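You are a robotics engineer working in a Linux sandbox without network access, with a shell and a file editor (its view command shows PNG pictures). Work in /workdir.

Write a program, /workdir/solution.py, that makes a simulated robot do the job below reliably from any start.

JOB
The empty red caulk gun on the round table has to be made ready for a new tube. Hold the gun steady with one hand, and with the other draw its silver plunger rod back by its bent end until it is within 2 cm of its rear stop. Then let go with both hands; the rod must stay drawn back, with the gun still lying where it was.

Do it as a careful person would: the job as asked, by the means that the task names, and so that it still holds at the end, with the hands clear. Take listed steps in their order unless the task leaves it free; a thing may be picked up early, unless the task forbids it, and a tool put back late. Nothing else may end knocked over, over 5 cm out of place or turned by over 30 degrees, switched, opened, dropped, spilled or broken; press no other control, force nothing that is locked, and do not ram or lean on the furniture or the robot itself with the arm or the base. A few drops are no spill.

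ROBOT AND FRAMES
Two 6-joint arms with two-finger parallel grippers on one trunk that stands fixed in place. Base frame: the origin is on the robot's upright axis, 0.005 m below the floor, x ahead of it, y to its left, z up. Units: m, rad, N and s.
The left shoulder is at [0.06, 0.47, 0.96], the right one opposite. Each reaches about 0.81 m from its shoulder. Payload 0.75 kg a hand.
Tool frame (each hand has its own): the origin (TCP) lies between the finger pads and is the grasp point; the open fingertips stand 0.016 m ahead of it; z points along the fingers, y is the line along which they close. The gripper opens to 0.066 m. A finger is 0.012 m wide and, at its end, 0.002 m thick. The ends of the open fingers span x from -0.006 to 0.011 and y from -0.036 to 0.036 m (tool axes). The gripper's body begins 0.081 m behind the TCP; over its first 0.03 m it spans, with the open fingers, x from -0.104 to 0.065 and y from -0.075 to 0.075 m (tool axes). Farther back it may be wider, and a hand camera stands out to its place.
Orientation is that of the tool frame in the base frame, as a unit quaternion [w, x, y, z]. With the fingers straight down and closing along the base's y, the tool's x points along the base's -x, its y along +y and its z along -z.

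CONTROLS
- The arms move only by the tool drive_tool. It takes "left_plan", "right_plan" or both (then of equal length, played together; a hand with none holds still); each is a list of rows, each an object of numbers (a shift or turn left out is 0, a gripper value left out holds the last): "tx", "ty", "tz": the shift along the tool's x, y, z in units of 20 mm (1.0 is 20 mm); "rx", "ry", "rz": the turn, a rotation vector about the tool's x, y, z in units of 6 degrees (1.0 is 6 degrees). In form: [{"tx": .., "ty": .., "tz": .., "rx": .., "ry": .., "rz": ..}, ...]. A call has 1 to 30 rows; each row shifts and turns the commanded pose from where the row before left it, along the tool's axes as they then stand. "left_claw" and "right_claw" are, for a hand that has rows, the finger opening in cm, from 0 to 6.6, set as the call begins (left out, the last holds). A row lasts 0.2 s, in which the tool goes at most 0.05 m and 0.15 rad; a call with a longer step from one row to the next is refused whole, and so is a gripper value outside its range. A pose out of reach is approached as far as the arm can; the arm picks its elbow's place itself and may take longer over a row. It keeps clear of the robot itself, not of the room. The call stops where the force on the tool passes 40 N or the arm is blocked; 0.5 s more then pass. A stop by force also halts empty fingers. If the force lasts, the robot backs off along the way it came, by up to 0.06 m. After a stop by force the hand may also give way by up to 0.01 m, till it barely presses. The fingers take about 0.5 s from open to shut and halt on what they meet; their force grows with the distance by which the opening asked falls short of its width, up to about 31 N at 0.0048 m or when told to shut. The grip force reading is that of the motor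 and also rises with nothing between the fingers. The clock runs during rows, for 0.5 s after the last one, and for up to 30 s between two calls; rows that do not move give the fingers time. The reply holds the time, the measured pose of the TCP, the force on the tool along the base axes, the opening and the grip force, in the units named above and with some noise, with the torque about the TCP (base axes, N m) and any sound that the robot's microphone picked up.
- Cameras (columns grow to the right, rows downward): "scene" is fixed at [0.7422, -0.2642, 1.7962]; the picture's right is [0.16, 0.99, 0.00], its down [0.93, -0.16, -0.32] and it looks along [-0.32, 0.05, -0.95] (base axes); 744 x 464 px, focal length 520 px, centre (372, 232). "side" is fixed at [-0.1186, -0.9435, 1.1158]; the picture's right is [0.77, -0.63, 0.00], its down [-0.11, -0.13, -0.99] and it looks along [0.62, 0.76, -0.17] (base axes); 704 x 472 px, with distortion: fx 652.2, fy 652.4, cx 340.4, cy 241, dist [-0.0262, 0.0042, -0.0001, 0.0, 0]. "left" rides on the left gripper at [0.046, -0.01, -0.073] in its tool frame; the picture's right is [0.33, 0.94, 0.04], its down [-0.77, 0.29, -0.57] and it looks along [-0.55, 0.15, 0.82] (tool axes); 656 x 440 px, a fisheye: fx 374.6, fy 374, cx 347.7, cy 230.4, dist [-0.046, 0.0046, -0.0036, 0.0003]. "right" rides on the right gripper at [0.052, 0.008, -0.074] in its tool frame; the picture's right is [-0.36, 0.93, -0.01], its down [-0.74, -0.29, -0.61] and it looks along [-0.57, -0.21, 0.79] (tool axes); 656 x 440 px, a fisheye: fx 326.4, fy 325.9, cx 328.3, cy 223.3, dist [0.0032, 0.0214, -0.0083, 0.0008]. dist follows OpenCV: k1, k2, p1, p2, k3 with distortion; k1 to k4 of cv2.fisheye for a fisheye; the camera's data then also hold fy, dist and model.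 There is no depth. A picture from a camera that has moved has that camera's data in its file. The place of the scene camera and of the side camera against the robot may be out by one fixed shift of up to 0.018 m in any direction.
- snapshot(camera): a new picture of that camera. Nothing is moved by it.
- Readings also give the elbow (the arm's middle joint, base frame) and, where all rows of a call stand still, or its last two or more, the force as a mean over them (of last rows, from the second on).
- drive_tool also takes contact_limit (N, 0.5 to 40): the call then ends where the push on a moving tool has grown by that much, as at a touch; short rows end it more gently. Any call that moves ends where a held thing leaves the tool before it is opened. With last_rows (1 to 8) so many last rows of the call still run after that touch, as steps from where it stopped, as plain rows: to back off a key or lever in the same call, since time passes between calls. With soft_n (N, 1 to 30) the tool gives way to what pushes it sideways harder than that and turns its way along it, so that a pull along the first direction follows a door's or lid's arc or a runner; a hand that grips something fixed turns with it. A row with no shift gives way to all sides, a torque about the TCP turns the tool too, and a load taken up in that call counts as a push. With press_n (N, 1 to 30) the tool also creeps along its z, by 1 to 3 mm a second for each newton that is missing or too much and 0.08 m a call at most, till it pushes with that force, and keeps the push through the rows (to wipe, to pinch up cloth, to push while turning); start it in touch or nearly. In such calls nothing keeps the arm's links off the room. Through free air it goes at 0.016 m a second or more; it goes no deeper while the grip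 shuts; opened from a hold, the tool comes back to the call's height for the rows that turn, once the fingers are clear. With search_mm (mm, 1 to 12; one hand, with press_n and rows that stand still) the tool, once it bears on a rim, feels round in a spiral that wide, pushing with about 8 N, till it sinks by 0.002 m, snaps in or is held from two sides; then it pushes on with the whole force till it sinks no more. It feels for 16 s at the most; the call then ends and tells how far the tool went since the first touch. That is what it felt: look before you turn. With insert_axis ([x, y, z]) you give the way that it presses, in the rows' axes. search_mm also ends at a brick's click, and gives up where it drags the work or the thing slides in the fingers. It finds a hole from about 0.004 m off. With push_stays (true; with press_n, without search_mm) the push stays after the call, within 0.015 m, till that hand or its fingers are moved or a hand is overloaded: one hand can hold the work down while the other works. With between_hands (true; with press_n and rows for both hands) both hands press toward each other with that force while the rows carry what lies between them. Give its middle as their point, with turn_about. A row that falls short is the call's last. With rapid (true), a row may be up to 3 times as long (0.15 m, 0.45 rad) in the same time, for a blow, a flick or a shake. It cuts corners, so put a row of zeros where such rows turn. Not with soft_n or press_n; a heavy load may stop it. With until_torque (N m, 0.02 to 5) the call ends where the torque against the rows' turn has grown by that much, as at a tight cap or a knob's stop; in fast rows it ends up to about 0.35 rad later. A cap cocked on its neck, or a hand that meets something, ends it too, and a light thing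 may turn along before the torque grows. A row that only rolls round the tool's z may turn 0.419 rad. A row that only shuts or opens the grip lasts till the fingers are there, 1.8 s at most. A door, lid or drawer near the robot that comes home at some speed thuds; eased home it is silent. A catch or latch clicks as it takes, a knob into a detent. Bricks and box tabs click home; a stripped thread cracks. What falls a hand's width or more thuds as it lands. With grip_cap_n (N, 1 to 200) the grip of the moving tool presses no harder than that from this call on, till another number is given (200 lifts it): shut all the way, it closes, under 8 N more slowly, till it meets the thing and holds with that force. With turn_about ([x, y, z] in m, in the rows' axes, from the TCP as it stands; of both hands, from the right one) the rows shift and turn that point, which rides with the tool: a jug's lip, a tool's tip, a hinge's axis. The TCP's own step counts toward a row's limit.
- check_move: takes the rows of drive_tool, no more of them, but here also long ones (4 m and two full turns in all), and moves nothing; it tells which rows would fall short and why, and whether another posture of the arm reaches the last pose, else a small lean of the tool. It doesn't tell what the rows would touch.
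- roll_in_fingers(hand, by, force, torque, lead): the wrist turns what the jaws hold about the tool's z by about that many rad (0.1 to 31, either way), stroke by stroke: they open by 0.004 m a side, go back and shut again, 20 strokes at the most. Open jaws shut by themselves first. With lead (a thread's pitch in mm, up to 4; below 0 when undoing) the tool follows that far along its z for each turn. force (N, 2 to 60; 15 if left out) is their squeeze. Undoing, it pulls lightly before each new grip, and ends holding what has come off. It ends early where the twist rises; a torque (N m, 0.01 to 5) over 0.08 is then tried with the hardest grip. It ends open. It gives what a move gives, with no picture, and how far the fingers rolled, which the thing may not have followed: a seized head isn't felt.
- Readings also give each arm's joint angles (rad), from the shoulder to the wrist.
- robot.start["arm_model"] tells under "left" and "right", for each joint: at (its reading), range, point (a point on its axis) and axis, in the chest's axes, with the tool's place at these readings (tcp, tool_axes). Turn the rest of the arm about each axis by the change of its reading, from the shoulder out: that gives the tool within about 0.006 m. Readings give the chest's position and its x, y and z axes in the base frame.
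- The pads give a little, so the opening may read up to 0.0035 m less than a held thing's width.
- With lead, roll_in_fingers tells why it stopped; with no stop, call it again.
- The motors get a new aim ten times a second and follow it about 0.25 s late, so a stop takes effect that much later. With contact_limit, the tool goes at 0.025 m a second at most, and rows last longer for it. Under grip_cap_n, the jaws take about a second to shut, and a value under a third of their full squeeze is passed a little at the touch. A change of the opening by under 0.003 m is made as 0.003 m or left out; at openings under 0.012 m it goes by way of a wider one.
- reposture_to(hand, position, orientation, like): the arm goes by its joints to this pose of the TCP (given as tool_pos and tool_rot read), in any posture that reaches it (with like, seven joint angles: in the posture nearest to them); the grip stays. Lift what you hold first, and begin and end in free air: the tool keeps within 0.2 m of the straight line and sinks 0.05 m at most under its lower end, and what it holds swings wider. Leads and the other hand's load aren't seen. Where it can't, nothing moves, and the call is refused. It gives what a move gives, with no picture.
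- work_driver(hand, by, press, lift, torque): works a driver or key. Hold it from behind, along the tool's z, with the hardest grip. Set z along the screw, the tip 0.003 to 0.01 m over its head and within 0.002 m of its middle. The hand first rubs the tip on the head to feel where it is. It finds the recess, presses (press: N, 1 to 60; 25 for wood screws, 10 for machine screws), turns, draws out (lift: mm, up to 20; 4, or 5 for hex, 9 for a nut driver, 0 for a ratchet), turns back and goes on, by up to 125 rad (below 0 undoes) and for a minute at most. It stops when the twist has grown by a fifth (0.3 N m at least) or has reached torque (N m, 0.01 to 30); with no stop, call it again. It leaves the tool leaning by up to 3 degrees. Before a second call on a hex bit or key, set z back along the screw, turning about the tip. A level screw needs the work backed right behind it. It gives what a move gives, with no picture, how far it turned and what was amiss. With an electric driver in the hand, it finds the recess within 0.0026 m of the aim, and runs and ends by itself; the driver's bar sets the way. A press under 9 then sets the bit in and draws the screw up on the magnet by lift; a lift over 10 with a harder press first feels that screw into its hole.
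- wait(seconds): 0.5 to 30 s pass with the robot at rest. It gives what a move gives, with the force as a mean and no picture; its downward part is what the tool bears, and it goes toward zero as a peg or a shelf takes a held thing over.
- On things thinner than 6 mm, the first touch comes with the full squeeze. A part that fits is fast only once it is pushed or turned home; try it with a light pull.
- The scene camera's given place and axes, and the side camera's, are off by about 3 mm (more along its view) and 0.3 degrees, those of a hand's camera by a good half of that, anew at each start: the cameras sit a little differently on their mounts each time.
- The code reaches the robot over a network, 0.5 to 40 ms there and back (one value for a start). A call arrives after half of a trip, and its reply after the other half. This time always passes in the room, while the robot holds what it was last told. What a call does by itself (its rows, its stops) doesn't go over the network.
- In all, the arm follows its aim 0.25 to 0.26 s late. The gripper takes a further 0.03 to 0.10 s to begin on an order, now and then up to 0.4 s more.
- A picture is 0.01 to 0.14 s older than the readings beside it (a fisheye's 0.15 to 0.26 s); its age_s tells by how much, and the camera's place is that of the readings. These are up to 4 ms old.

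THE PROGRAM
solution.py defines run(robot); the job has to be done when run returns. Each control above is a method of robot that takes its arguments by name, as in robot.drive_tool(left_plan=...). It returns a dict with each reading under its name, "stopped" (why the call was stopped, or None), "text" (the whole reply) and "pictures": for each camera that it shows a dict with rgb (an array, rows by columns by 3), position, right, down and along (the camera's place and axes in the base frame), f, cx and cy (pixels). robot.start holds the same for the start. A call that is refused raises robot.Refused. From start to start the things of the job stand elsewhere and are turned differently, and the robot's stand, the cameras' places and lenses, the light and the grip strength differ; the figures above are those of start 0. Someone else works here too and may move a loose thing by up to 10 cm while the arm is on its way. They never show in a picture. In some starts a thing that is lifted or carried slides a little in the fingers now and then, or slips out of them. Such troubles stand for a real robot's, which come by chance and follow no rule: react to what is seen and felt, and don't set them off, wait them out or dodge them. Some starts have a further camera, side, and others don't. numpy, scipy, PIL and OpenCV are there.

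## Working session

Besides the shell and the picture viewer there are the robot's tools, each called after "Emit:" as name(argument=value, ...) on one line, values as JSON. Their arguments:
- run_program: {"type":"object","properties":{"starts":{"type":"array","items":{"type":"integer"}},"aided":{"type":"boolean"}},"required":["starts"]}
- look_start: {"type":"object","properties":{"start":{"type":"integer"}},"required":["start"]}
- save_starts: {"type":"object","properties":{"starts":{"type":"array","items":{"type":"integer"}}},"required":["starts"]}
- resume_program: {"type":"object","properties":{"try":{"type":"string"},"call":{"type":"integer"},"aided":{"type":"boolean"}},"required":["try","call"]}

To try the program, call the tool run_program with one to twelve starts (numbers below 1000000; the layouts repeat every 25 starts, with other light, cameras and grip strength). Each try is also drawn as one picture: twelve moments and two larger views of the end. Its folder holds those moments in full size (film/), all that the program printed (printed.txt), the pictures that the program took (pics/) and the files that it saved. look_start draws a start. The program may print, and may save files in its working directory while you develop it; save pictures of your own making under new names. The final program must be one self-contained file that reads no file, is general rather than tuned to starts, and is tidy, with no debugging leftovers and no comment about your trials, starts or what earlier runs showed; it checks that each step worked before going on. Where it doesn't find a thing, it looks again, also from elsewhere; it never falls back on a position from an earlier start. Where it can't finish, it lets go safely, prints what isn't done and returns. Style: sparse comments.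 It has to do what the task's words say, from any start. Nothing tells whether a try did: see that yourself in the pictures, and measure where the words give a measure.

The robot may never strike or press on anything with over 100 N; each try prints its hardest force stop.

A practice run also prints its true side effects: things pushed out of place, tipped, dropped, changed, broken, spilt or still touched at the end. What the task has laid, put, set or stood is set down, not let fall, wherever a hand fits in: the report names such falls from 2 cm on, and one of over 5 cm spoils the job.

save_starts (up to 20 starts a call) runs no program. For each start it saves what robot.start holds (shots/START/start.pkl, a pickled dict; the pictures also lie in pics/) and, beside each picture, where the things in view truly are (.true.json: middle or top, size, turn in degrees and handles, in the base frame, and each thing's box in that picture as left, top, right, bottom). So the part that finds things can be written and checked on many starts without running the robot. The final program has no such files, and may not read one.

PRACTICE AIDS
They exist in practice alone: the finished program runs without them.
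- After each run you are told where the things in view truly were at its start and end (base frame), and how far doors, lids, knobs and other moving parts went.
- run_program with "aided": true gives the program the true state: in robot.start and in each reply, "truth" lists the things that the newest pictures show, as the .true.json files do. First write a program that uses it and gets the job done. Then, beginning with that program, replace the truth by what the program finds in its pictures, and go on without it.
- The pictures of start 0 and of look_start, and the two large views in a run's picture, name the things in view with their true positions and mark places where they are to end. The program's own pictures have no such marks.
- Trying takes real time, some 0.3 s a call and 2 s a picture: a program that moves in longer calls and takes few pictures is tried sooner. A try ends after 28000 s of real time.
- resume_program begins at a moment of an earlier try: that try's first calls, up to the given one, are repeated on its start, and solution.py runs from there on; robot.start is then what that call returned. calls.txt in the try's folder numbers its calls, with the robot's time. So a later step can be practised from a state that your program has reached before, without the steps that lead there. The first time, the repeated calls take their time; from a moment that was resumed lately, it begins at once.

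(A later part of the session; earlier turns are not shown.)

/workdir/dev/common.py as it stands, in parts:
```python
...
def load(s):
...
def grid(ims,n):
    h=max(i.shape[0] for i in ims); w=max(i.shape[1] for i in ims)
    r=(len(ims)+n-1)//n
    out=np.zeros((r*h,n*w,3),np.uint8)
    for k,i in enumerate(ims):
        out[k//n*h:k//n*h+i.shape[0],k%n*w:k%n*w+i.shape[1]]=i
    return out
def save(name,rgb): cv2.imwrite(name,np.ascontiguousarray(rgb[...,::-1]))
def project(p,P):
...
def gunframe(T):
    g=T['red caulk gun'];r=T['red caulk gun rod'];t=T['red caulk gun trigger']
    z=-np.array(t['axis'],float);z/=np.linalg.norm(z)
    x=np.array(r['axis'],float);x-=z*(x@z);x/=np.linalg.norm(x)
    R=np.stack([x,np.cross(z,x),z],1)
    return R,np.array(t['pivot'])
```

View /workdir/dev/m0.png

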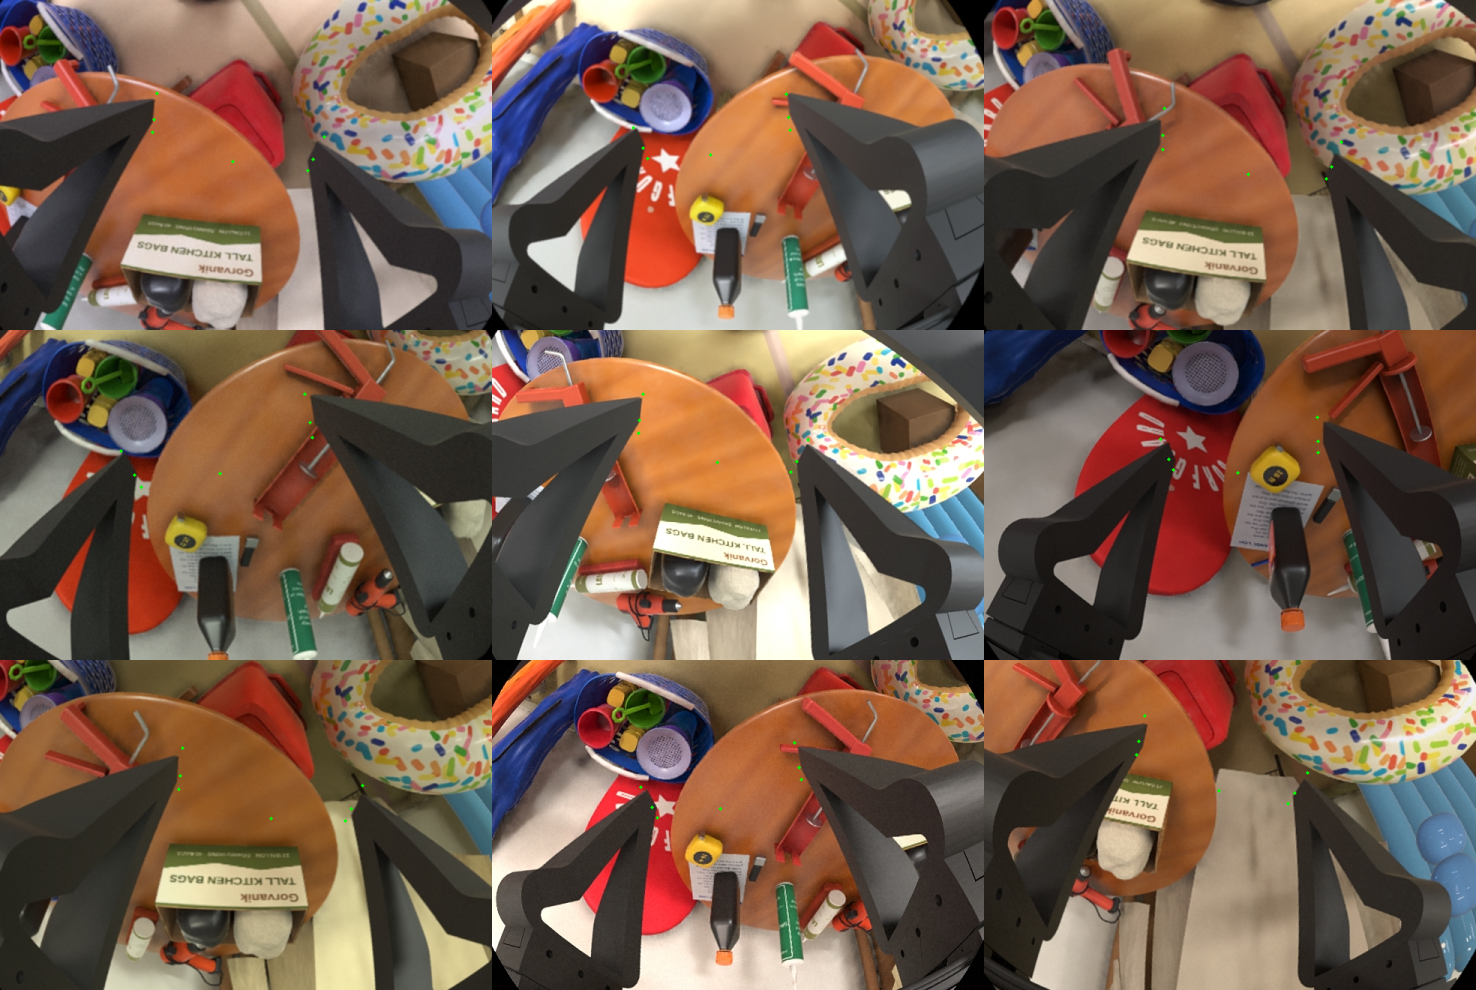

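```bash
cd /workdir/dev && sed -i 's/return R,np.array(t\[.pivot.\])/return R,np.array(t["pivot"])+R[:,1]*0.010/' common.py && python3 -c "
from common import *
np.set_printoptions(precision=3,suppress=True,linewidth=200)
pts={'handle':[-.033,-.06,0],'disc':[.014,0,.02],'front':[.245,0,.015],'hook':[-.09,-.014,0],'hookend':[-.21,-.014,0]}
def tilt(P,sh):
    d=np.hypot(*(P-sh)[:2]);h=P[2]-sh[2]
    for t in range(0,90):
        a=np.radians(t)
        if np.hypot(d-.2*np.sin(a),h+.2*np.cos(a))<.585:return t
    return 99
for s in range(25):
    st,T=load(s);R,o=gunframe(T)
    out=f'{s:2d} yaw {T[\"red caulk gun\"][\"yaw\"]:5.0f} '
    for h,y in [('L',.47),('R',-.47)]:
        sh=np.array([.06,y,.96]);v=(sh-o)@R;out+=f' | {h} dir {np.degrees(np.arctan2(v[1],v[0])):5.0f}'
        for n,p in pts.items():
            P=o+R@np.array(p);out+=f' {n} {np.hypot(*(P-sh)[:2]):.2f}/{tilt(P,sh):2d}'
    print(out)
"
```

```text
 0 yaw   -39  | L dir  -179 handle 0.58/ 0 disc 0.63/13 front 0.86/99 hook 0.53/ 0 hookend 0.41/ 0 | R dir   -92 handle 0.68/28 disc 0.74/51 front 0.78/99 hook 0.73/47 hookend 0.75/58
 1 yaw   -35  | L dir   167 handle 0.61/ 7 disc 0.64/15 front 0.86/99 hook 0.54/ 0 hookend 0.43/ 0 | R dir   -96 handle 0.56/ 0 disc 0.63/13 front 0.70/34 hook 0.61/ 8 hookend 0.63/13
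 2 yaw   -40  | L dir  -180 handle 0.60/ 5 disc 0.65/18 front 0.88/99 hook 0.54/ 0 hookend 0.42/ 0 | R dir   -92 handle 0.66/24 disc 0.72/45 front 0.77/99 hook 0.71/40 hookend 0.73/49
 3 yaw   -25  | L dir   157 handle 0.59/ 2 disc 0.61/ 8 front 0.83/99 hook 0.52/ 0 hookend 0.41/ 0 | R dir  -104 handle 0.60/ 5 disc 0.67/24 front 0.76/67 hook 0.64/15 hookend 0.63/15
 4 yaw   -35  | L dir   168 handle 0.52/ 0 disc 0.56/ 0 front 0.79/99 hook 0.46/ 0 hookend 0.34/ 0 | R dir   -90 handle 0.64/15 disc 0.69/33 front 0.73/49 hook 0.69/31 hookend 0.71/41
 5 yaw   -57  | L dir  -167 handle 0.62/11 disc 0.68/28 front 0.90/99 hook 0.57/ 0 hookend 0.46/ 0 | R dir   -78 handle 0.62/12 disc 0.67/26 front 0.67/25 hook 0.69/31 hookend 0.73/51
 6 yaw   -49  | L dir   174 handle 0.64/18 disc 0.69/31 front 0.92/99 hook 0.58/ 0 hookend 0.46/ 0 | R dir   -85 handle 0.53/ 0 disc 0.58/ 0 front 0.61/ 9 hook 0.59/ 1 hookend 0.62/12
 7 yaw   -43  | L dir   171 handle 0.63/13 disc 0.67/24 front 0.90/99 hook 0.56/ 0 hookend 0.45/ 0 | R dir   -90 handle 0.56/ 0 disc 0.62/11 front 0.67/26 hook 0.61/ 9 hookend 0.64/17
 8 yaw   -24  | L dir   153 handle 0.66/22 disc 0.67/25 front 0.88/99 hook 0.59/ 1 hookend 0.49/ 0 | R dir  -110 handle 0.53/ 0 disc 0.61/ 7 front 0.72/46 hook 0.56/ 0 hookend 0.55/ 0
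 9 yaw    26  | L dir    92 handle 0.81/99 disc 0.75/60 front 0.80/99 hook 0.77/99 hookend 0.79/99 | R dir  -168 handle 0.41/ 0 disc 0.46/ 0 front 0.69/33 hook 0.36/ 0 hookend 0.24/ 0
10 yaw    39  | L dir    85 handle 0.78/99 disc 0.71/41 front 0.73/50 hook 0.74/56 hookend 0.78/99 | R dir  -179 handle 0.51/ 0 disc 0.55/ 0 front 0.78/99 hook 0.45/ 0 hookend 0.33/ 0
11 yaw   -51  | L dir  -175 handle 0.68/29 disc 0.73/47 front 0.96/99 hook 0.62/12 hookend 0.50/ 0 | R dir   -88 handle 0.60/ 4 disc 0.66/21 front 0.69/34 hook 0.65/20 hookend 0.68/30
12 yaw   -31  | L dir   160 handle 0.68/28 disc 0.70/35 front 0.92/99 hook 0.61/ 6 hookend 0.50/ 0 | R dir  -105 handle 0.53/ 0 disc 0.60/ 5 front 0.70/36 hook 0.56/ 0 hookend 0.56/ 0
13 yaw   -53  | L dir  -173 handle 0.63/13 disc 0.68/29 front 0.91/99 hook 0.58/ 0 hookend 0.46/ 0 | R dir   -83 handle 0.61/ 8 disc 0.66/23 front 0.68/28 hook 0.67/25 hookend 0.71/39
14 yaw    33  | L dir    87 handle 0.83/99 disc 0.76/75 front 0.79/99 hook 0.79/99 hookend 0.82/99 | R dir  -177 handle 0.44/ 0 disc 0.48/ 0 front 0.71/41 hook 0.38/ 0 hookend 0.26/ 0
15 yaw   -34  | L dir   173 handle 0.59/ 1 disc 0.62/11 front 0.85/99 hook 0.52/ 0 hookend 0.40/ 0 | R dir   -96 handle 0.64/18 disc 0.71/39 front 0.77/99 hook 0.69/32 hookend 0.70/37
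16 yaw   -39  | L dir   167 handle 0.61/ 8 disc 0.65/18 front 0.87/99 hook 0.55/ 0 hookend 0.43/ 0 | R dir   -92 handle 0.56/ 0 disc 0.61/ 8 front 0.67/25 hook 0.61/ 6 hookend 0.63/14
17 yaw   -19  | L dir   149 handle 0.67/26 disc 0.68/28 front 0.88/99 hook 0.60/ 4 hookend 0.51/ 0 | R dir  -115 handle 0.53/ 0 disc 0.61/ 7 front 0.74/53 hook 0.55/ 0 hookend 0.53/ 0
18 yaw   -45  | L dir  -178 handle 0.56/ 0 disc 0.60/ 5 front 0.83/99 hook 0.50/ 0 hookend 0.38/ 0 | R dir   -84 handle 0.64/17 disc 0.70/34 front 0.71/41 hook 0.70/35 hookend 0.74/51
19 yaw   130  | L dir     4 handle 0.81/99 disc 0.76/64 front 0.53/ 0 hook 0.86/99 hookend 0.98/99 | R dir    86 handle 0.72/43 disc 0.65/21 front 0.68/30 hook 0.68/30 hookend 0.72/42
20 yaw   -49  | L dir  -175 handle 0.61/ 8 disc 0.66/23 front 0.89/99 hook 0.56/ 0 hookend 0.44/ 0 | R dir   -84 handle 0.62/10 disc 0.67/26 front 0.69/33 hook 0.67/27 hookend 0.71/41
21 yaw    72  | L dir    56 handle 0.79/99 disc 0.72/42 front 0.62/12 hook 0.79/99 hookend 0.87/99 | R dir   148 handle 0.59/ 2 disc 0.60/ 4 front 0.80/99 hook 0.52/ 0 hookend 0.43/ 0
22 yaw    39  | L dir    80 handle 0.80/99 disc 0.73/47 front 0.73/47 hook 0.76/99 hookend 0.81/99 | R dir  -178 handle 0.43/ 0 disc 0.48/ 0 front 0.71/39 hook 0.37/ 0 hookend 0.25/ 0
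23 yaw   108  | L dir    15 handle 0.84/99 disc 0.78/99 front 0.56/ 0 hook 0.88/99 hookend 1.00/99 | R dir   104 handle 0.57/ 0 disc 0.52/ 0 front 0.62/12 hook 0.52/ 0 hookend 0.52/ 0
24 yaw   -63  | L dir  -162 handle 0.59/ 2 disc 0.65/20 front 0.87/99 hook 0.55/ 0 hookend 0.44/ 0 | R dir   -69 handle 0.62/11 disc 0.66/22 front 0.62/11 hook 0.69/32 hookend 0.75/63
```

```bash
cd /workdir && cat > dev/lib0.py <<'EOF'
import numpy as np, pickle, cv2
from scipy.spatial.transform import Rotation as Ro
np.set_printoptions(precision=4,suppress=True,linewidth=200)
def unit(v): v=np.asarray(v,float); return v/np.linalg.norm(v)
def rot(v): return Ro.from_rotvec(v).as_matrix()
def rv(R): return Ro.from_matrix(R).as_rotvec()
def frame(z,y):
    z=unit(z);y=unit(y-z*(z@y));return np.stack([np.cross(y,z),y,z],1)
class B:
    def __init__(s,robot):
        s.r=robot;s.last=robot.start;s.n=0
        s.cmd={h:s.pose(h) for h in('left','right')}
        s.T={};s.tr()
    def tr(s):
        t=s.last.get('truth')
        if isinstance(t,dict): t=t.get('things',[])
        for x in t or []: s.T[x['name']]=x
    def gun(s):
        r=s.T['red caulk gun rod'];t=s.T['red caulk gun trigger']
        z=-unit(t['axis']);x=np.array(r['axis'],float);x=unit(x-z*(x@z))
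        R=np.stack([x,np.cross(z,x),z],1)
        return R,np.array(t['pivot'])+R[:,1]*.01
    def pose(s,h): return Ro.from_quat(s.last[h+'_tool_rot'],scalar_first=True).as_matrix(),np.array(s.last[h+'_tool_pos'])
    def rows(s,h,R,p,n):
        R0,p0=s.cmd[h];w=rv(R0.T@R)/n;out=[]
        for i in range(n):
            d=(R0@rot(w*i)).T@(p-p0)/n/.02;a=np.degrees(w)/6
            out.append(dict(zip(('tx','ty','tz','rx','ry','rz'),map(float,[*d,*a]))))
        return out
    def go(s,tag,step=.03,nmin=1,claw={},opt={},**goals):
        n=nmin
        for h,(R,p) in goals.items():
            n=max(n,int(np.ceil(np.linalg.norm(p-s.cmd[h][1])/step)),int(np.ceil(np.linalg.norm(rv(s.cmd[h][0].T@R))/.13)))
        a={h+'_plan':s.rows(h,*g,n) for h,g in goals.items()}
        a.update({h+'_claw':c for h,c in claw.items()})
        s.last=s.r.drive_tool(**a,**opt);s.tr()
        s.cmd.update(goals)
        s.rep(tag,goals)
    def rep(s,tag,hs):
        for h in hs:
            R,p=s.pose(h);L=s.last
            print(tag,h,'t',L['time_s'],'p',p,'err',(p-s.cmd[h][1])*1e3,'rot',np.degrees(rv(R@s.cmd[h][0].T)).round(1),'F',L[h+'_ft_force'],'w',L[h+'_width'],L[h+'_finger_force'],L['stopped'],list(L['pictures']))
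    def snap(s,c):
        s.last=s.r.snapshot(camera=c);s.tr()
        pickle.dump(dict(s.last,T=s.T),open(f'snap{s.n:02d}_{c}.pkl','wb'));s.n+=1
EOF
cat dev/lib0.py > solution.py; cat >> solution.py <<'EOF'
def run(robot):
    b=B(robot);G,o=b.gun();X,Y,Z=G.T
    print([a for a in dir(robot) if not a.startswith('_')])
    hd=G@unit([-.25,-.97,0]);hn=np.cross(Z,hd)
    t=np.radians(40)
    Rr=frame(-hd*np.sin(t)-Z*np.cos(t),-hn)
    print(Rr)
    pr=o+G@[-.033,-.06,0.002]
    b.go('hover',right=(Rr,pr+Z*.15))
    print(b.last['text'])
    for i in range(3): b.go('zero',right=b.cmd['right'])
    for d in np.eye(3):
        for sg in (1,1,1,-1,-1,-1):
            b.go('step',right=(Rr,b.cmd['right'][1]+d*sg*.004))
    b.snap('right')
    b.go('low',right=(Rr,pr+Z*.06));b.snap('right')
    R2=frame(-Z,-X)
    print(robot.check_move(right_plan=b.rows('right',R2,o+G@[.25,0,.1],4)))
    t=np.radians(20)
    R2=frame(Y*np.sin(t)-Z*np.cos(t),-X)
    for q in ([.014,-.02,.07],[.1,-.08,.09],[.2,-.06,.06],[-.06,-.04,.06]):
        b.go('view',right=(R2,o+G@q));b.snap('right')
    b.snap('side')
    b.go('away',right=(R2,o+G@[0,-.25,.2]))
    Rl=frame(-Z,Y)
    for q in ([-.13,-.02,.15],[-.09,-.014,.05]):
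        b.go('view',left=(Rl,o+G@q));b.snap('left')
    Rl=frame(-Z,G@[.88,-.47,0])
    b.go('view',left=(Rl,o+G@q));b.snap('left')
    b.snap('side');b.snap('scene')
    print(b.last['text'])
EOF
```

```text
(no output)
```

Emit:
run_program(starts=[1], aided=true)

```text
start 1: the program ran to its end; ended at 34 s after 44 calls; force stops 0; side effects: none; picture: runs/003_start1/film.png
truly, at the start (base frame, m): red caulk gun middle [0.526, -0.086, 0.759], turned -35.0 degrees; red caulk gun rod middle [0.507, -0.021, 0.759], slid to 0.12 (shut 0.0, open 0.16); red caulk gun trigger middle [0.447, -0.064, 0.759], turned to -0.0 degrees (shut 0.0, open 24.0); rag bundle middle [0.666, 0.168, 0.813]; trash bag roll middle [0.682, 0.07, 0.808], turned -90.0 degrees; rag box middle [0.677, 0.12, 0.795], turned -90.0 degrees
truly, at the end (base frame, m): red caulk gun middle [0.526, -0.086, 0.759], turned -35.0 degrees; red caulk gun rod middle [0.507, -0.021, 0.759], slid to 0.12 (shut 0.0, open 0.16); red caulk gun trigger middle [0.447, -0.064, 0.759], turned to -0.0 degrees (shut 0.0, open 24.0); trash bag roll middle [0.682, 0.07, 0.808], turned -90.0 degrees; rag box middle [0.677, 0.12, 0.795], turned -90.0 degrees; rag bundle middle [0.666, 0.168, 0.813]; tape measure middle [0.6, -0.347, 0.747], turned -50.0 degrees; chuck key middle [0.703, -0.261, 0.737], turned 150.0 degrees; lid middle [0.744, -0.347, 0.953], turned -12.0 degrees
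truly, parts that move: red caulk gun rod slides from 0 (shut) to 160 (open) mm: 120 at the start, 120 to 120 on the way, 120 at the end; red caulk gun trigger turns from 0 (shut) to 24 (open) degrees: -0 at the start, -0 to -0 on the way, -0 at the end
entre': [0.526, -0.086, 0.759], 'size': [0.304, 0.147, 0.06], 'yaw': -35.0, 'tilt': 0, 'foot_top_z': [0.729, 0.789]}, {'name': 'red caulk gun rod', 'centre': [0.507, -0.021, 0.759], 'moves': 'slides', 'axis': [0.82, -0.58, 0.0], 'now': 0.12, 'shut_open': [0.0, 0.16]}, {'name': 'red caulk gun trigger', 'centre': [0.447, -0.064, 0.759], 'handles': [[0.437, -0.092, 0.759]], 'moves': 'turns', 'axis': [0.0, 0.0, -1.0], 'pivot': [0.466, -0.005, 0.759], 'now': -0.0, 'shut_open': [0.0, 24.0]}, {'name': 'trash bag roll', 'centre': [0.682, 0.07, 0.808], 'size': [0.097, 0.102, 0.153], 'yaw': -90.0, 'tilt': 6, 'foot_top_z': [0.725, 0.891]}, {'name': 'rag box', 'centre': [0.677, 0.12, 0.795], 'size': [0.23, 0.131, 0.131], 'yaw': -90.0, 'tilt': 0, 'foot_top_z': [0.729, 0.86]}, {'name': 'rag bundle', 'centre': [0.666, 0.168, 0.813], 'corners': [[0.709, 0.208, 0.769], [0.623, 0.2, 0.856], [0.623, 0.132, 0.855], [0.707, 0.136, 0.767]], 'top_z': 0.897}, {'name': 'tape measure', 'centre': [0.6, -0.347, 0.747], 'size': [0.073, 0.069, 0.036], 'yaw': -50.0, 'tilt': 0, 'foot_top_z': [0.729, 0.765]}, {'name': 'chuck key', 'centre': [0.703, -0.261, 0.737], 'size': [0.085, 0.024, 0.016], 'yaw': 150.0, 'tilt': 0, 'foot_top_z': [0.729, 0.745]}, {'name': 'silicone tube', 'centre': [0.83, -0.194, 0.872], 'size': [0.049, 0.049, 0.285], 'yaw': -37.0, 'tilt': 0, 'foot_top_z': [0.729, 1.014]}], 'pictures': {}}
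view right t 20.1 p [ 0.47   -0.0215  0.832 ] err [-1.6552 -0.2513  3.    ] rot [ 0.1 -0.4  0. ] F [-16.3, -16.3, 1.1] w 0.0659 0.1 None []
view right t 21.5 p [ 0.5043 -0.1191  0.8321] err [ -2.919    0.7956 -16.9   ] rot [-1.   1.4  0.2] F [19.8, 14.4, -4.5] w 0.0659 0.0 None []
view right t 22.8 p [ 0.5983 -0.1597  0.8214] err [-2.1099  1.6137  2.4   ] rot [ 0.2 -0.   0.1] F [-23.7, -11.7, 1.0] w 0.0659 0.1 None []
view right t 25.2 p [0.3986 0.0015 0.8003] err [ -1.0911  -3.6554 -18.7   ] rot [-1.6  1.   0. ] F [10.9, 14.4, -7.2] w 0.0659 0.2 None []
away right t 27.6 p [ 0.3301 -0.1969  0.9541] err [ 2.6915  4.0398 -4.9   ] rot [-0.3  0.1  0.2] F [9.0, 10.7, -1.3] w 0.0659 0.0 None []
view left t 29.1 p [0.3562 0.0625 0.9182] err [2.1087 0.5937 9.2   ] rot [-0.5 -0.4  0.6] F [1.9, -2.1, 5.9] w 0.0659 0.1 None []
view left t 30.4 p [0.3885 0.0443 0.8131] err [-1.7127  0.5938  4.1   ] rot [0.1 0.1 0.1] F [-10.8, 14.9, 2.9] w 0.0659 0.1 None []
view left t 34.2 p [0.3907 0.0433 0.8134] err [ 0.4873 -0.4062  4.4   ] rot [-0.1  0.1  0.3] F [-6.8, 8.4, 2.7] w 0.0659 0.0 None []
taken
```

```bash
cd /workdir/runs/003_start1 && ls . pics film && cut -c1-330 printed.txt | head -48
```

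```text
.:
calls.txt
film
film.png
pics
printed.txt
snap00_right.pkl
snap01_right.pkl
snap02_right.pkl
snap03_right.pkl
snap04_right.pkl
snap05_right.pkl
snap06_side.pkl
snap07_left.pkl
snap08_left.pkl
snap09_left.pkl
snap10_side.pkl
snap11_scene.pkl
solution.py

film:
00_0s.png
01_5s.png
02_5s.png
03_10s.png
04_15s.png
05_21s.png
06_21s.png
07_28s.png
08_34s.png
09_34s.png
10_34s.png
11_34s.png

pics:
000_left.json
000_left.png
000_right.json
000_right.png
000_scene.json
000_scene.png
000_side.json
000_side.png
026_right.json
026_right.png
028_right.json
028_right.png
031_right.json
031_right.png
034_right.json
034_right.png
036_right.json
036_right.png
038_right.json
038_right.png
039_side.json
039_side.png
043_left.json
043_left.png
045_left.json
045_left.png
048_left.json
048_left.png
049_side.json
049_side.png
050_scene.json
050_scene.png
['Refused', 'start']
[[-0.5845 -0.6465  0.4904]
 [-0.4952  0.7629  0.4155]
 [-0.6428  0.     -0.766 ]]
hover right t 2.3 p [ 0.4098 -0.0258  0.9189] err [-0.385   0.9644  7.9   ] rot [ 0.4 -0.2 -0.1] F [1.1, 2.0, 5.7] w 0.0659 0.0 None []
time_s: 2.3
left_tool_pos: [0.3387, 0.1045, 1.0332]
left_tool_rot: [-0.004, 0.001, 1.0, 0.005]
left_ft_force: [0.5, -0.9, -0.2]
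left_torque: [0.12, -0.1, 0.03]
left_width: 0.0659
left_finger_force: 0.1
left_joint angles: [0.92, 0.365, 0.0, 1.161, 0.0, 1.63, 0.918]
left_elbow: [0.1589, 0.3411, 1.2189]
right_tool_pos: [0.4098, -0.0258, 0.9189]
right_tool_rot: [0.324, -0.322, 0.882, 0.12]
right_ft_force: [1.1, 2.0, 5.7]
right_torque: [-0.27, 0.24, -0.21]
right_width: 0.0659
right_finger_force: 0.0
right_joint angles: [0.962, 0.41, 0.0, 1.648, -0.41, 0.429, 0.579]
right_elbow: [0.1601, -0.3271, 1.2111]
right joints allow a turn about the tool's z of: [2.443, -3.665]
chest position: [0.0001, -0.0001, 0.9599]
chest axes: [[1.0, 0.0, 0.0], [0.0, 1.0, 0.0], [0.0, 0.0, 1.0]]
zero right t 3.0 p [ 0.4102 -0.0257  0.9181] err [0.015  1.0644 7.1   ] rot [ 0.2 -0.4 -0. ] F [0.8, 3.7, 5.1] w 0.0659 0.0 None []
zero right t 3.7 p [ 0.4102 -0.0257  0.9181] err [0.015  1.0644 7.1   ] rot [ 0.2 -0.4 -0. ] F [1.2, 3.0, 6.5] w 0.0659 0.0 None []
zero right t 4.4 p [ 0.4102 -0.0257  0.9181] err [0.015  1.0644 7.1   ] rot [ 0.2 -0.4 -0. ] F [1.9, 3.4, 5.6] w 0.0659 0.1 None []
step right t 5.1 p [ 0.4125 -0.0277  0.9149] err [-1.685  -0.9356  3.9   ] rot [-0.2 -0.1  0.1] F [-8.0, -9.3, 3.2] w 0.0659 0.1 None []
step right t 5.9 p [ 0.416  -0.0287  0.9135] err [-2.185  -1.9356  2.5   ] rot [-0.3 -0.1  0.2] F [-9.8, -13.3, 0.5] w 0.0659 0.0 None []
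step right t 6.6 p [ 0.4198 -0.0277  0.9141] err [-2.385  -0.9356  3.1   ] rot [-0.2 -0.2  0.1] F [-11.0, -12.8, 0.6] w 0.0659 0.2 None []
step right t 7.3 p [ 0.4201 -0.0278  0.9141] err [ 1.915  -1.0356  3.1   ] rot [-0.  -0.1 -0.1] F [-0.2, 0.2, 3.8] w 0.0659 0.1 None []
step right t 8.0 p [ 0.4171 -0.0266  0.9126] err [2.915  0.1644 1.6   ] rot [-0.2 -0.2 -0. ] F [5.4, 6.7, 4.2] w 0.0659 0.0 None []
step right t 8.7 p [ 0.4122 -0.0266  0.9089] err [ 2.015   0.1644 -2.1   ] rot [-0.5  0.1 -0.1] F [6.6, 8.3, 1.1] w 0.0659 0.1 None []
step right t 9.4 p [ 0.4103 -0.0252  0.9088] err [ 0.115  -2.4356 -2.2   ] rot [-0.5  0.1  0. ] F [-6.2, -11.7, -1.7] w 0.0659 0.1 None []
step right t 10.2 p [ 0.4099 -0.0206  0.9137] err [-0.285  -1.8356  2.7   ] rot [-0.1 -0.1  0. ] F [-8.5, -15.3, 0.1] w 0.0659 0.0 None []
step right t 10.9 p [ 0.4103 -0.0169  0.9137] err [ 0.115  -2.1356  2.7   ] rot [-0.1 -0.1  0. ] F [-7.9, -15.3, 0.0] w 0.0659 0.1 None []
step right t 11.6 p [ 0.4103 -0.0169  0.9137] err [0.115  1.8644 2.7   ] rot [-0.1 -0.1  0. ] F [3.4, 5.4, 3.3] w 0.0659 0.1 None []
step right t 12.3 p [ 0.4102 -0.0214  0.9082] err [ 0.015   1.3644 -2.8   ] rot [-0.7  0.1 -0. ] F [5.4, 9.6, 1.3] w 0.0659 0.1 None []
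step right t 13.1 p [ 0.4095 -0.0254  0.9031] err [-0.685   1.3644 -7.9   ] rot [-1.   0.4  0. ] F [7.4, 13.1, -1.1] w 0.0659 0.1 None []
step right t 13.8 p [ 0.4091 -0.0255  0.9027] err [ -1.085    1.2644 -12.3   ] rot [-1.   0.5  0.3] F [5.8, 9.5, -5.1] w 0.0659 0.0 None []
step right t 14.5 p [ 0.4084 -0.0268  0.9025] err [ -1.785   -0.0356 -16.5   ] rot [-1.5  0.7  0.2] F [5.0, 8.8, -7.6] w 0.0659 0.1 None []
step right t 15.2 p [ 0.4078 -0.0278  0.9045] err [ -2.385   -1.0356 -18.5   ] rot [-1.7  0.9  0.2] F [2.0, 2.8, -9.2] w 0.0659 0.1 None []
step right t 15.9 p [ 0.4079 -0.0279  0.9046] err [ -2.285   -1.1356 -14.4   ] rot [-1.6  0.8  0.1] F [3.0, 3.7, -5.4] w 0.0659 0.1 None []
step right t 16.6 p [ 0.4088 -0.027   0.9056] err [-1.385  -0.2356 -9.4   ] rot [-1.3  0.7  0.1] F [3.5, 6.5, -1.9] w 0.0659 0.0 None []
step right t 17.4 p [ 0.4099 -0.0255  0.9069] err [-0.285   1.2644 -4.1   ] rot [-0.7  0.2  0.1] F [5.4, 8.2, 0.8] w 0.0659 0.1 None []
low right t 18.7 p [ 0.4118 -0.0248  0.8301] err [1.615  1.9644 9.1   ] rot [ 0.4 -0.6 -0.3] F [1.4, 4.3, 5.3] w 0.0659 0.1 None []
{'stopped': None, 'text': 'right hand would fall short: row 3, 4 (row 3: joint 2 at its end (1 is at the shoulder); short by 0.022 m and 0.052 rad; no clear posture reaches the last pose from here)', 'right hand would fall short': 'row 3, 4 (row 3: joint 2 at its end (1 is at the shoulder); short by 0.022 m and 0.052 rad; no cle
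```

View /workdir/runs/003_start1/film.png

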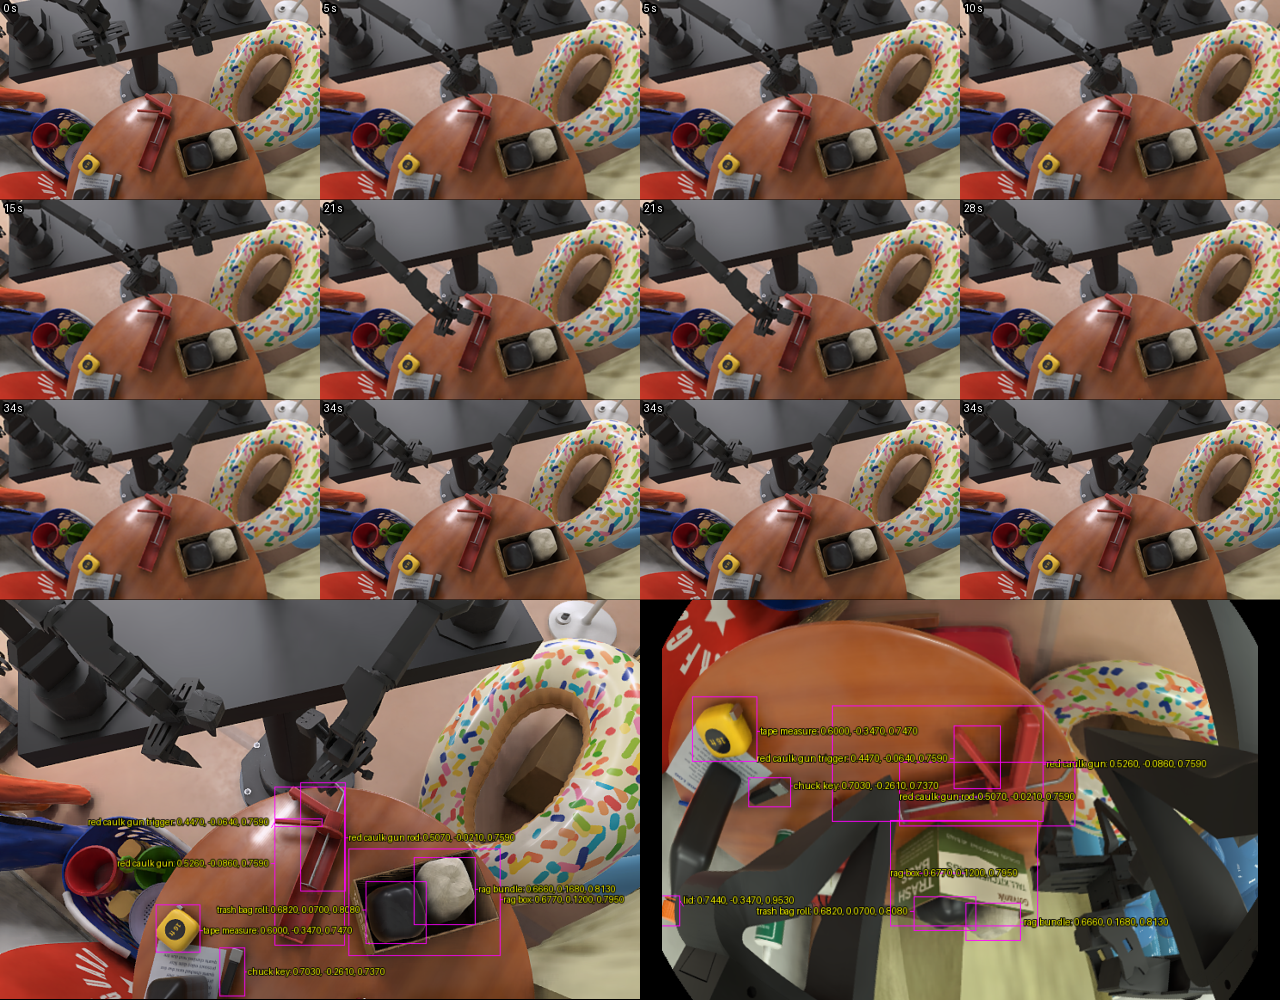

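```bash
cd /workdir/dev && python3 -c "
from common import *
ims=[]
for f in sorted(glob.glob('../runs/003_start1/snap*.pkl')):
    d=pickle.load(open(f,'rb'));c=f.split('_')[-1][:-4]
    if c in('side','scene'):continue
    p=d['pictures'][c];im=p['rgb'].copy();R,o=gunframe(d['T'])
    for a,b in [([-.0825,0,0],[.139,0,0]),([-.0825,0,0],[-.096,-.027,0]),([-.0225,-.018,0],[-.0465,-.1145,0]),([.017,.029,0],[.243,.029,0]),([.017,-.029,0],[.243,-.029,0])]:
        u=project(p,o+np.linspace(a,b,10)@R.T)
        for q in u: cv2.circle(im,(int(q[0]),int(q[1])),1,(0,255,0),-1)
    ims.append(im)
save('m0.png',grid(ims,3))
"
```

```text
(no output)
```

View /workdir/dev/m0.png

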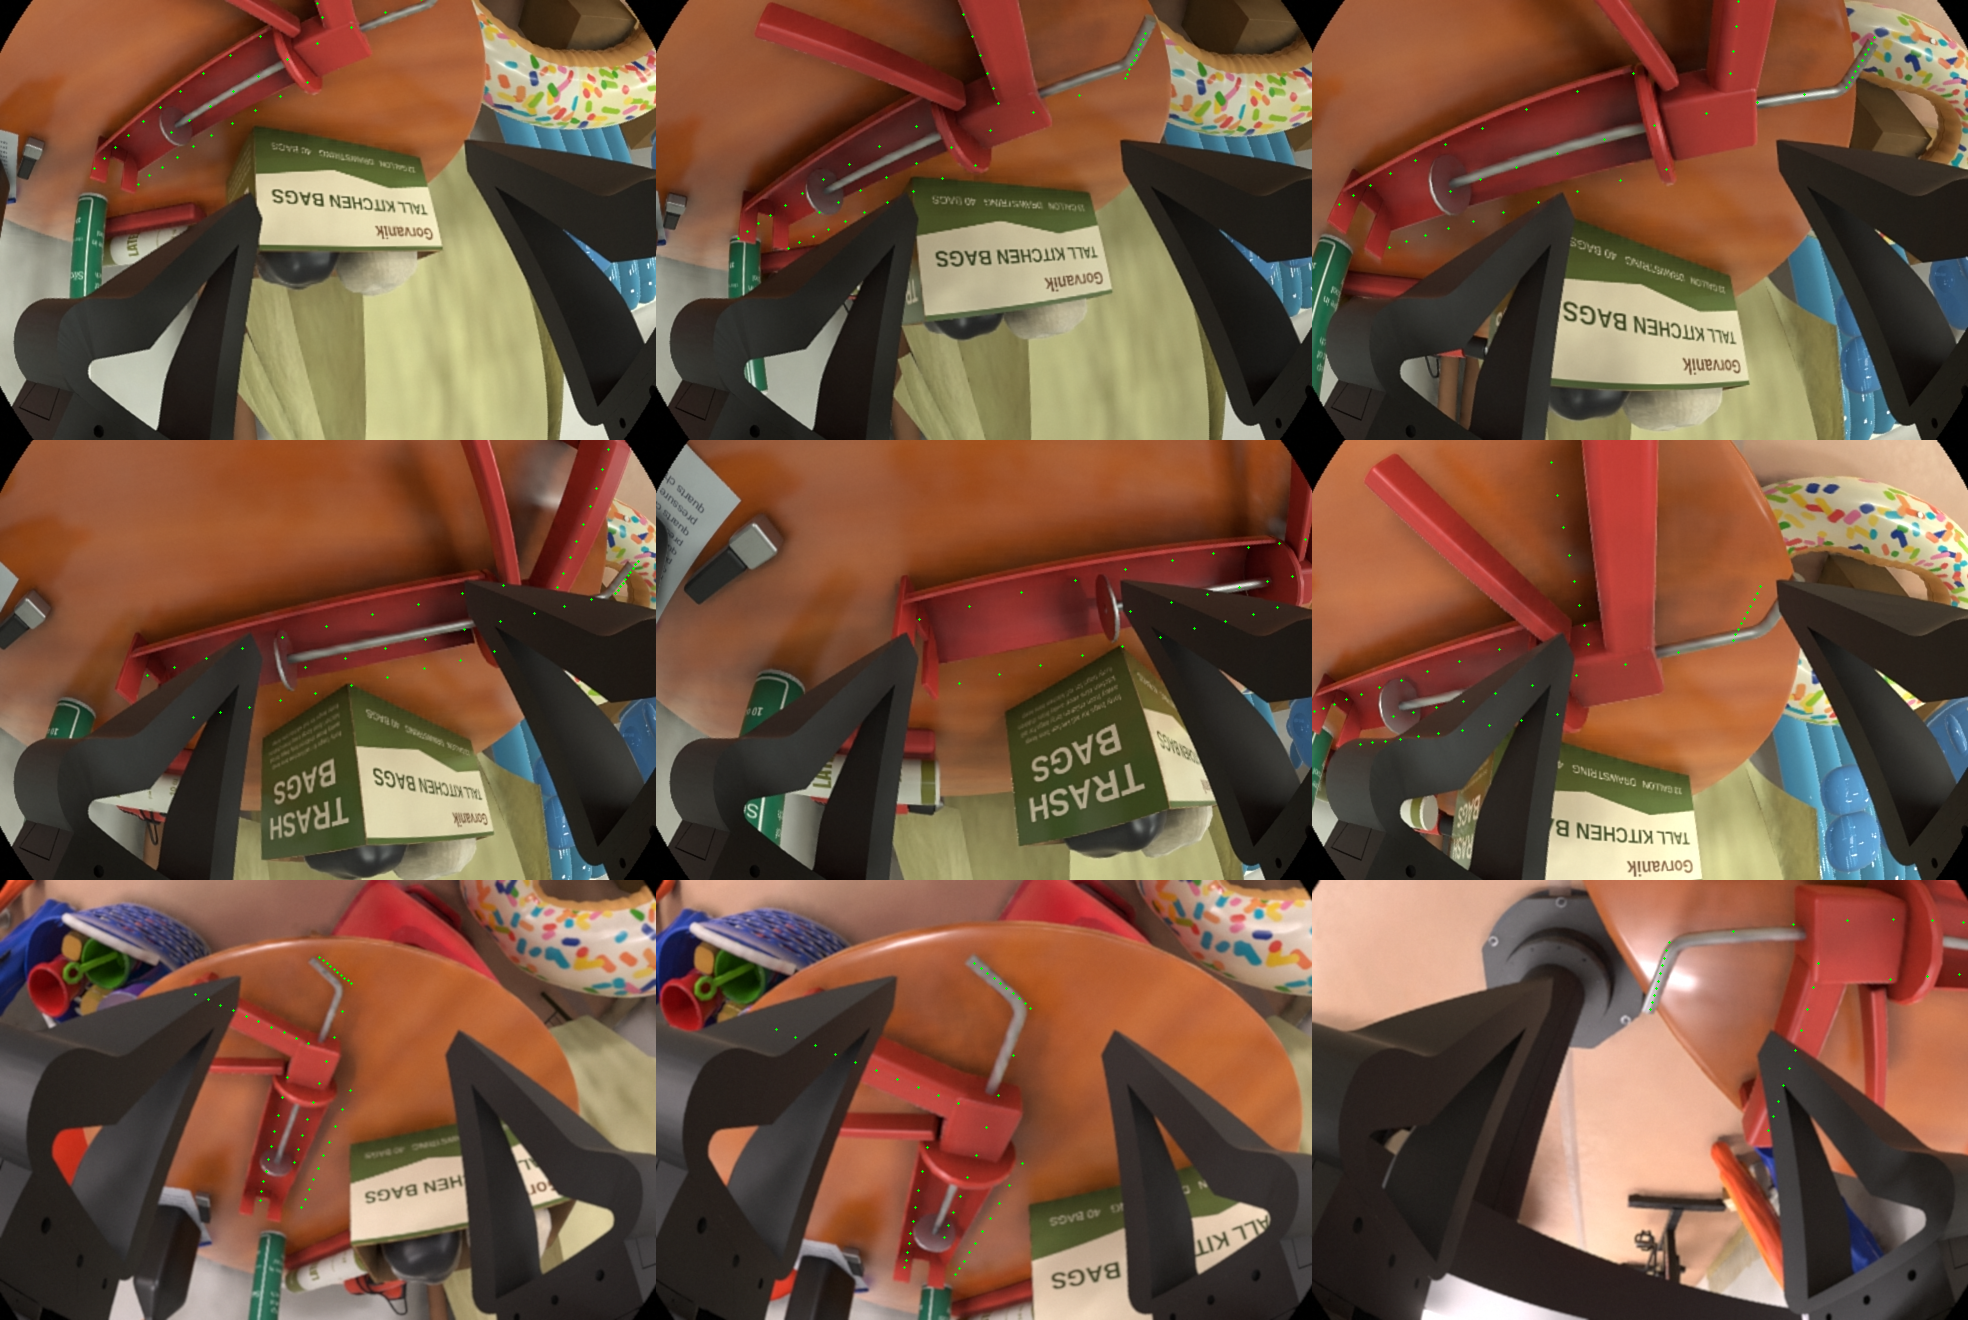

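```bash
cd /workdir/dev && python3 -c "
from common import *
ims=[]
for s,q in [(17,[.245,0,0]),(11,[.245,0,0]),(0,[.245,0,0]),(4,[.245,0,0]),(10,[.245,0,0]),(7,[.245,0,0]),(17,[-.02,-.04,0]),(4,[-.02,-.04,0]),(9,[0,0,0]),(10,[0,-.03,0]),(0,[-.01,-.03,0]),(13,[0,0,0])]:
    st,T=load(s);R,o=gunframe(T);p=st['pictures']['side']
    P=o+R@q;c=project(p,P);w=int(p['f']*(.13 if q[0]>.2 else .2)/np.linalg.norm(P-p['position']))
    ims.append(cv2.resize(cv2.getRectSubPix(p['rgb'],(w,w*3//4),tuple(c)),(440,330),interpolation=cv2.INTER_CUBIC))
save('m1.png',grid(ims,3))
"
```

```text
(no output)
```

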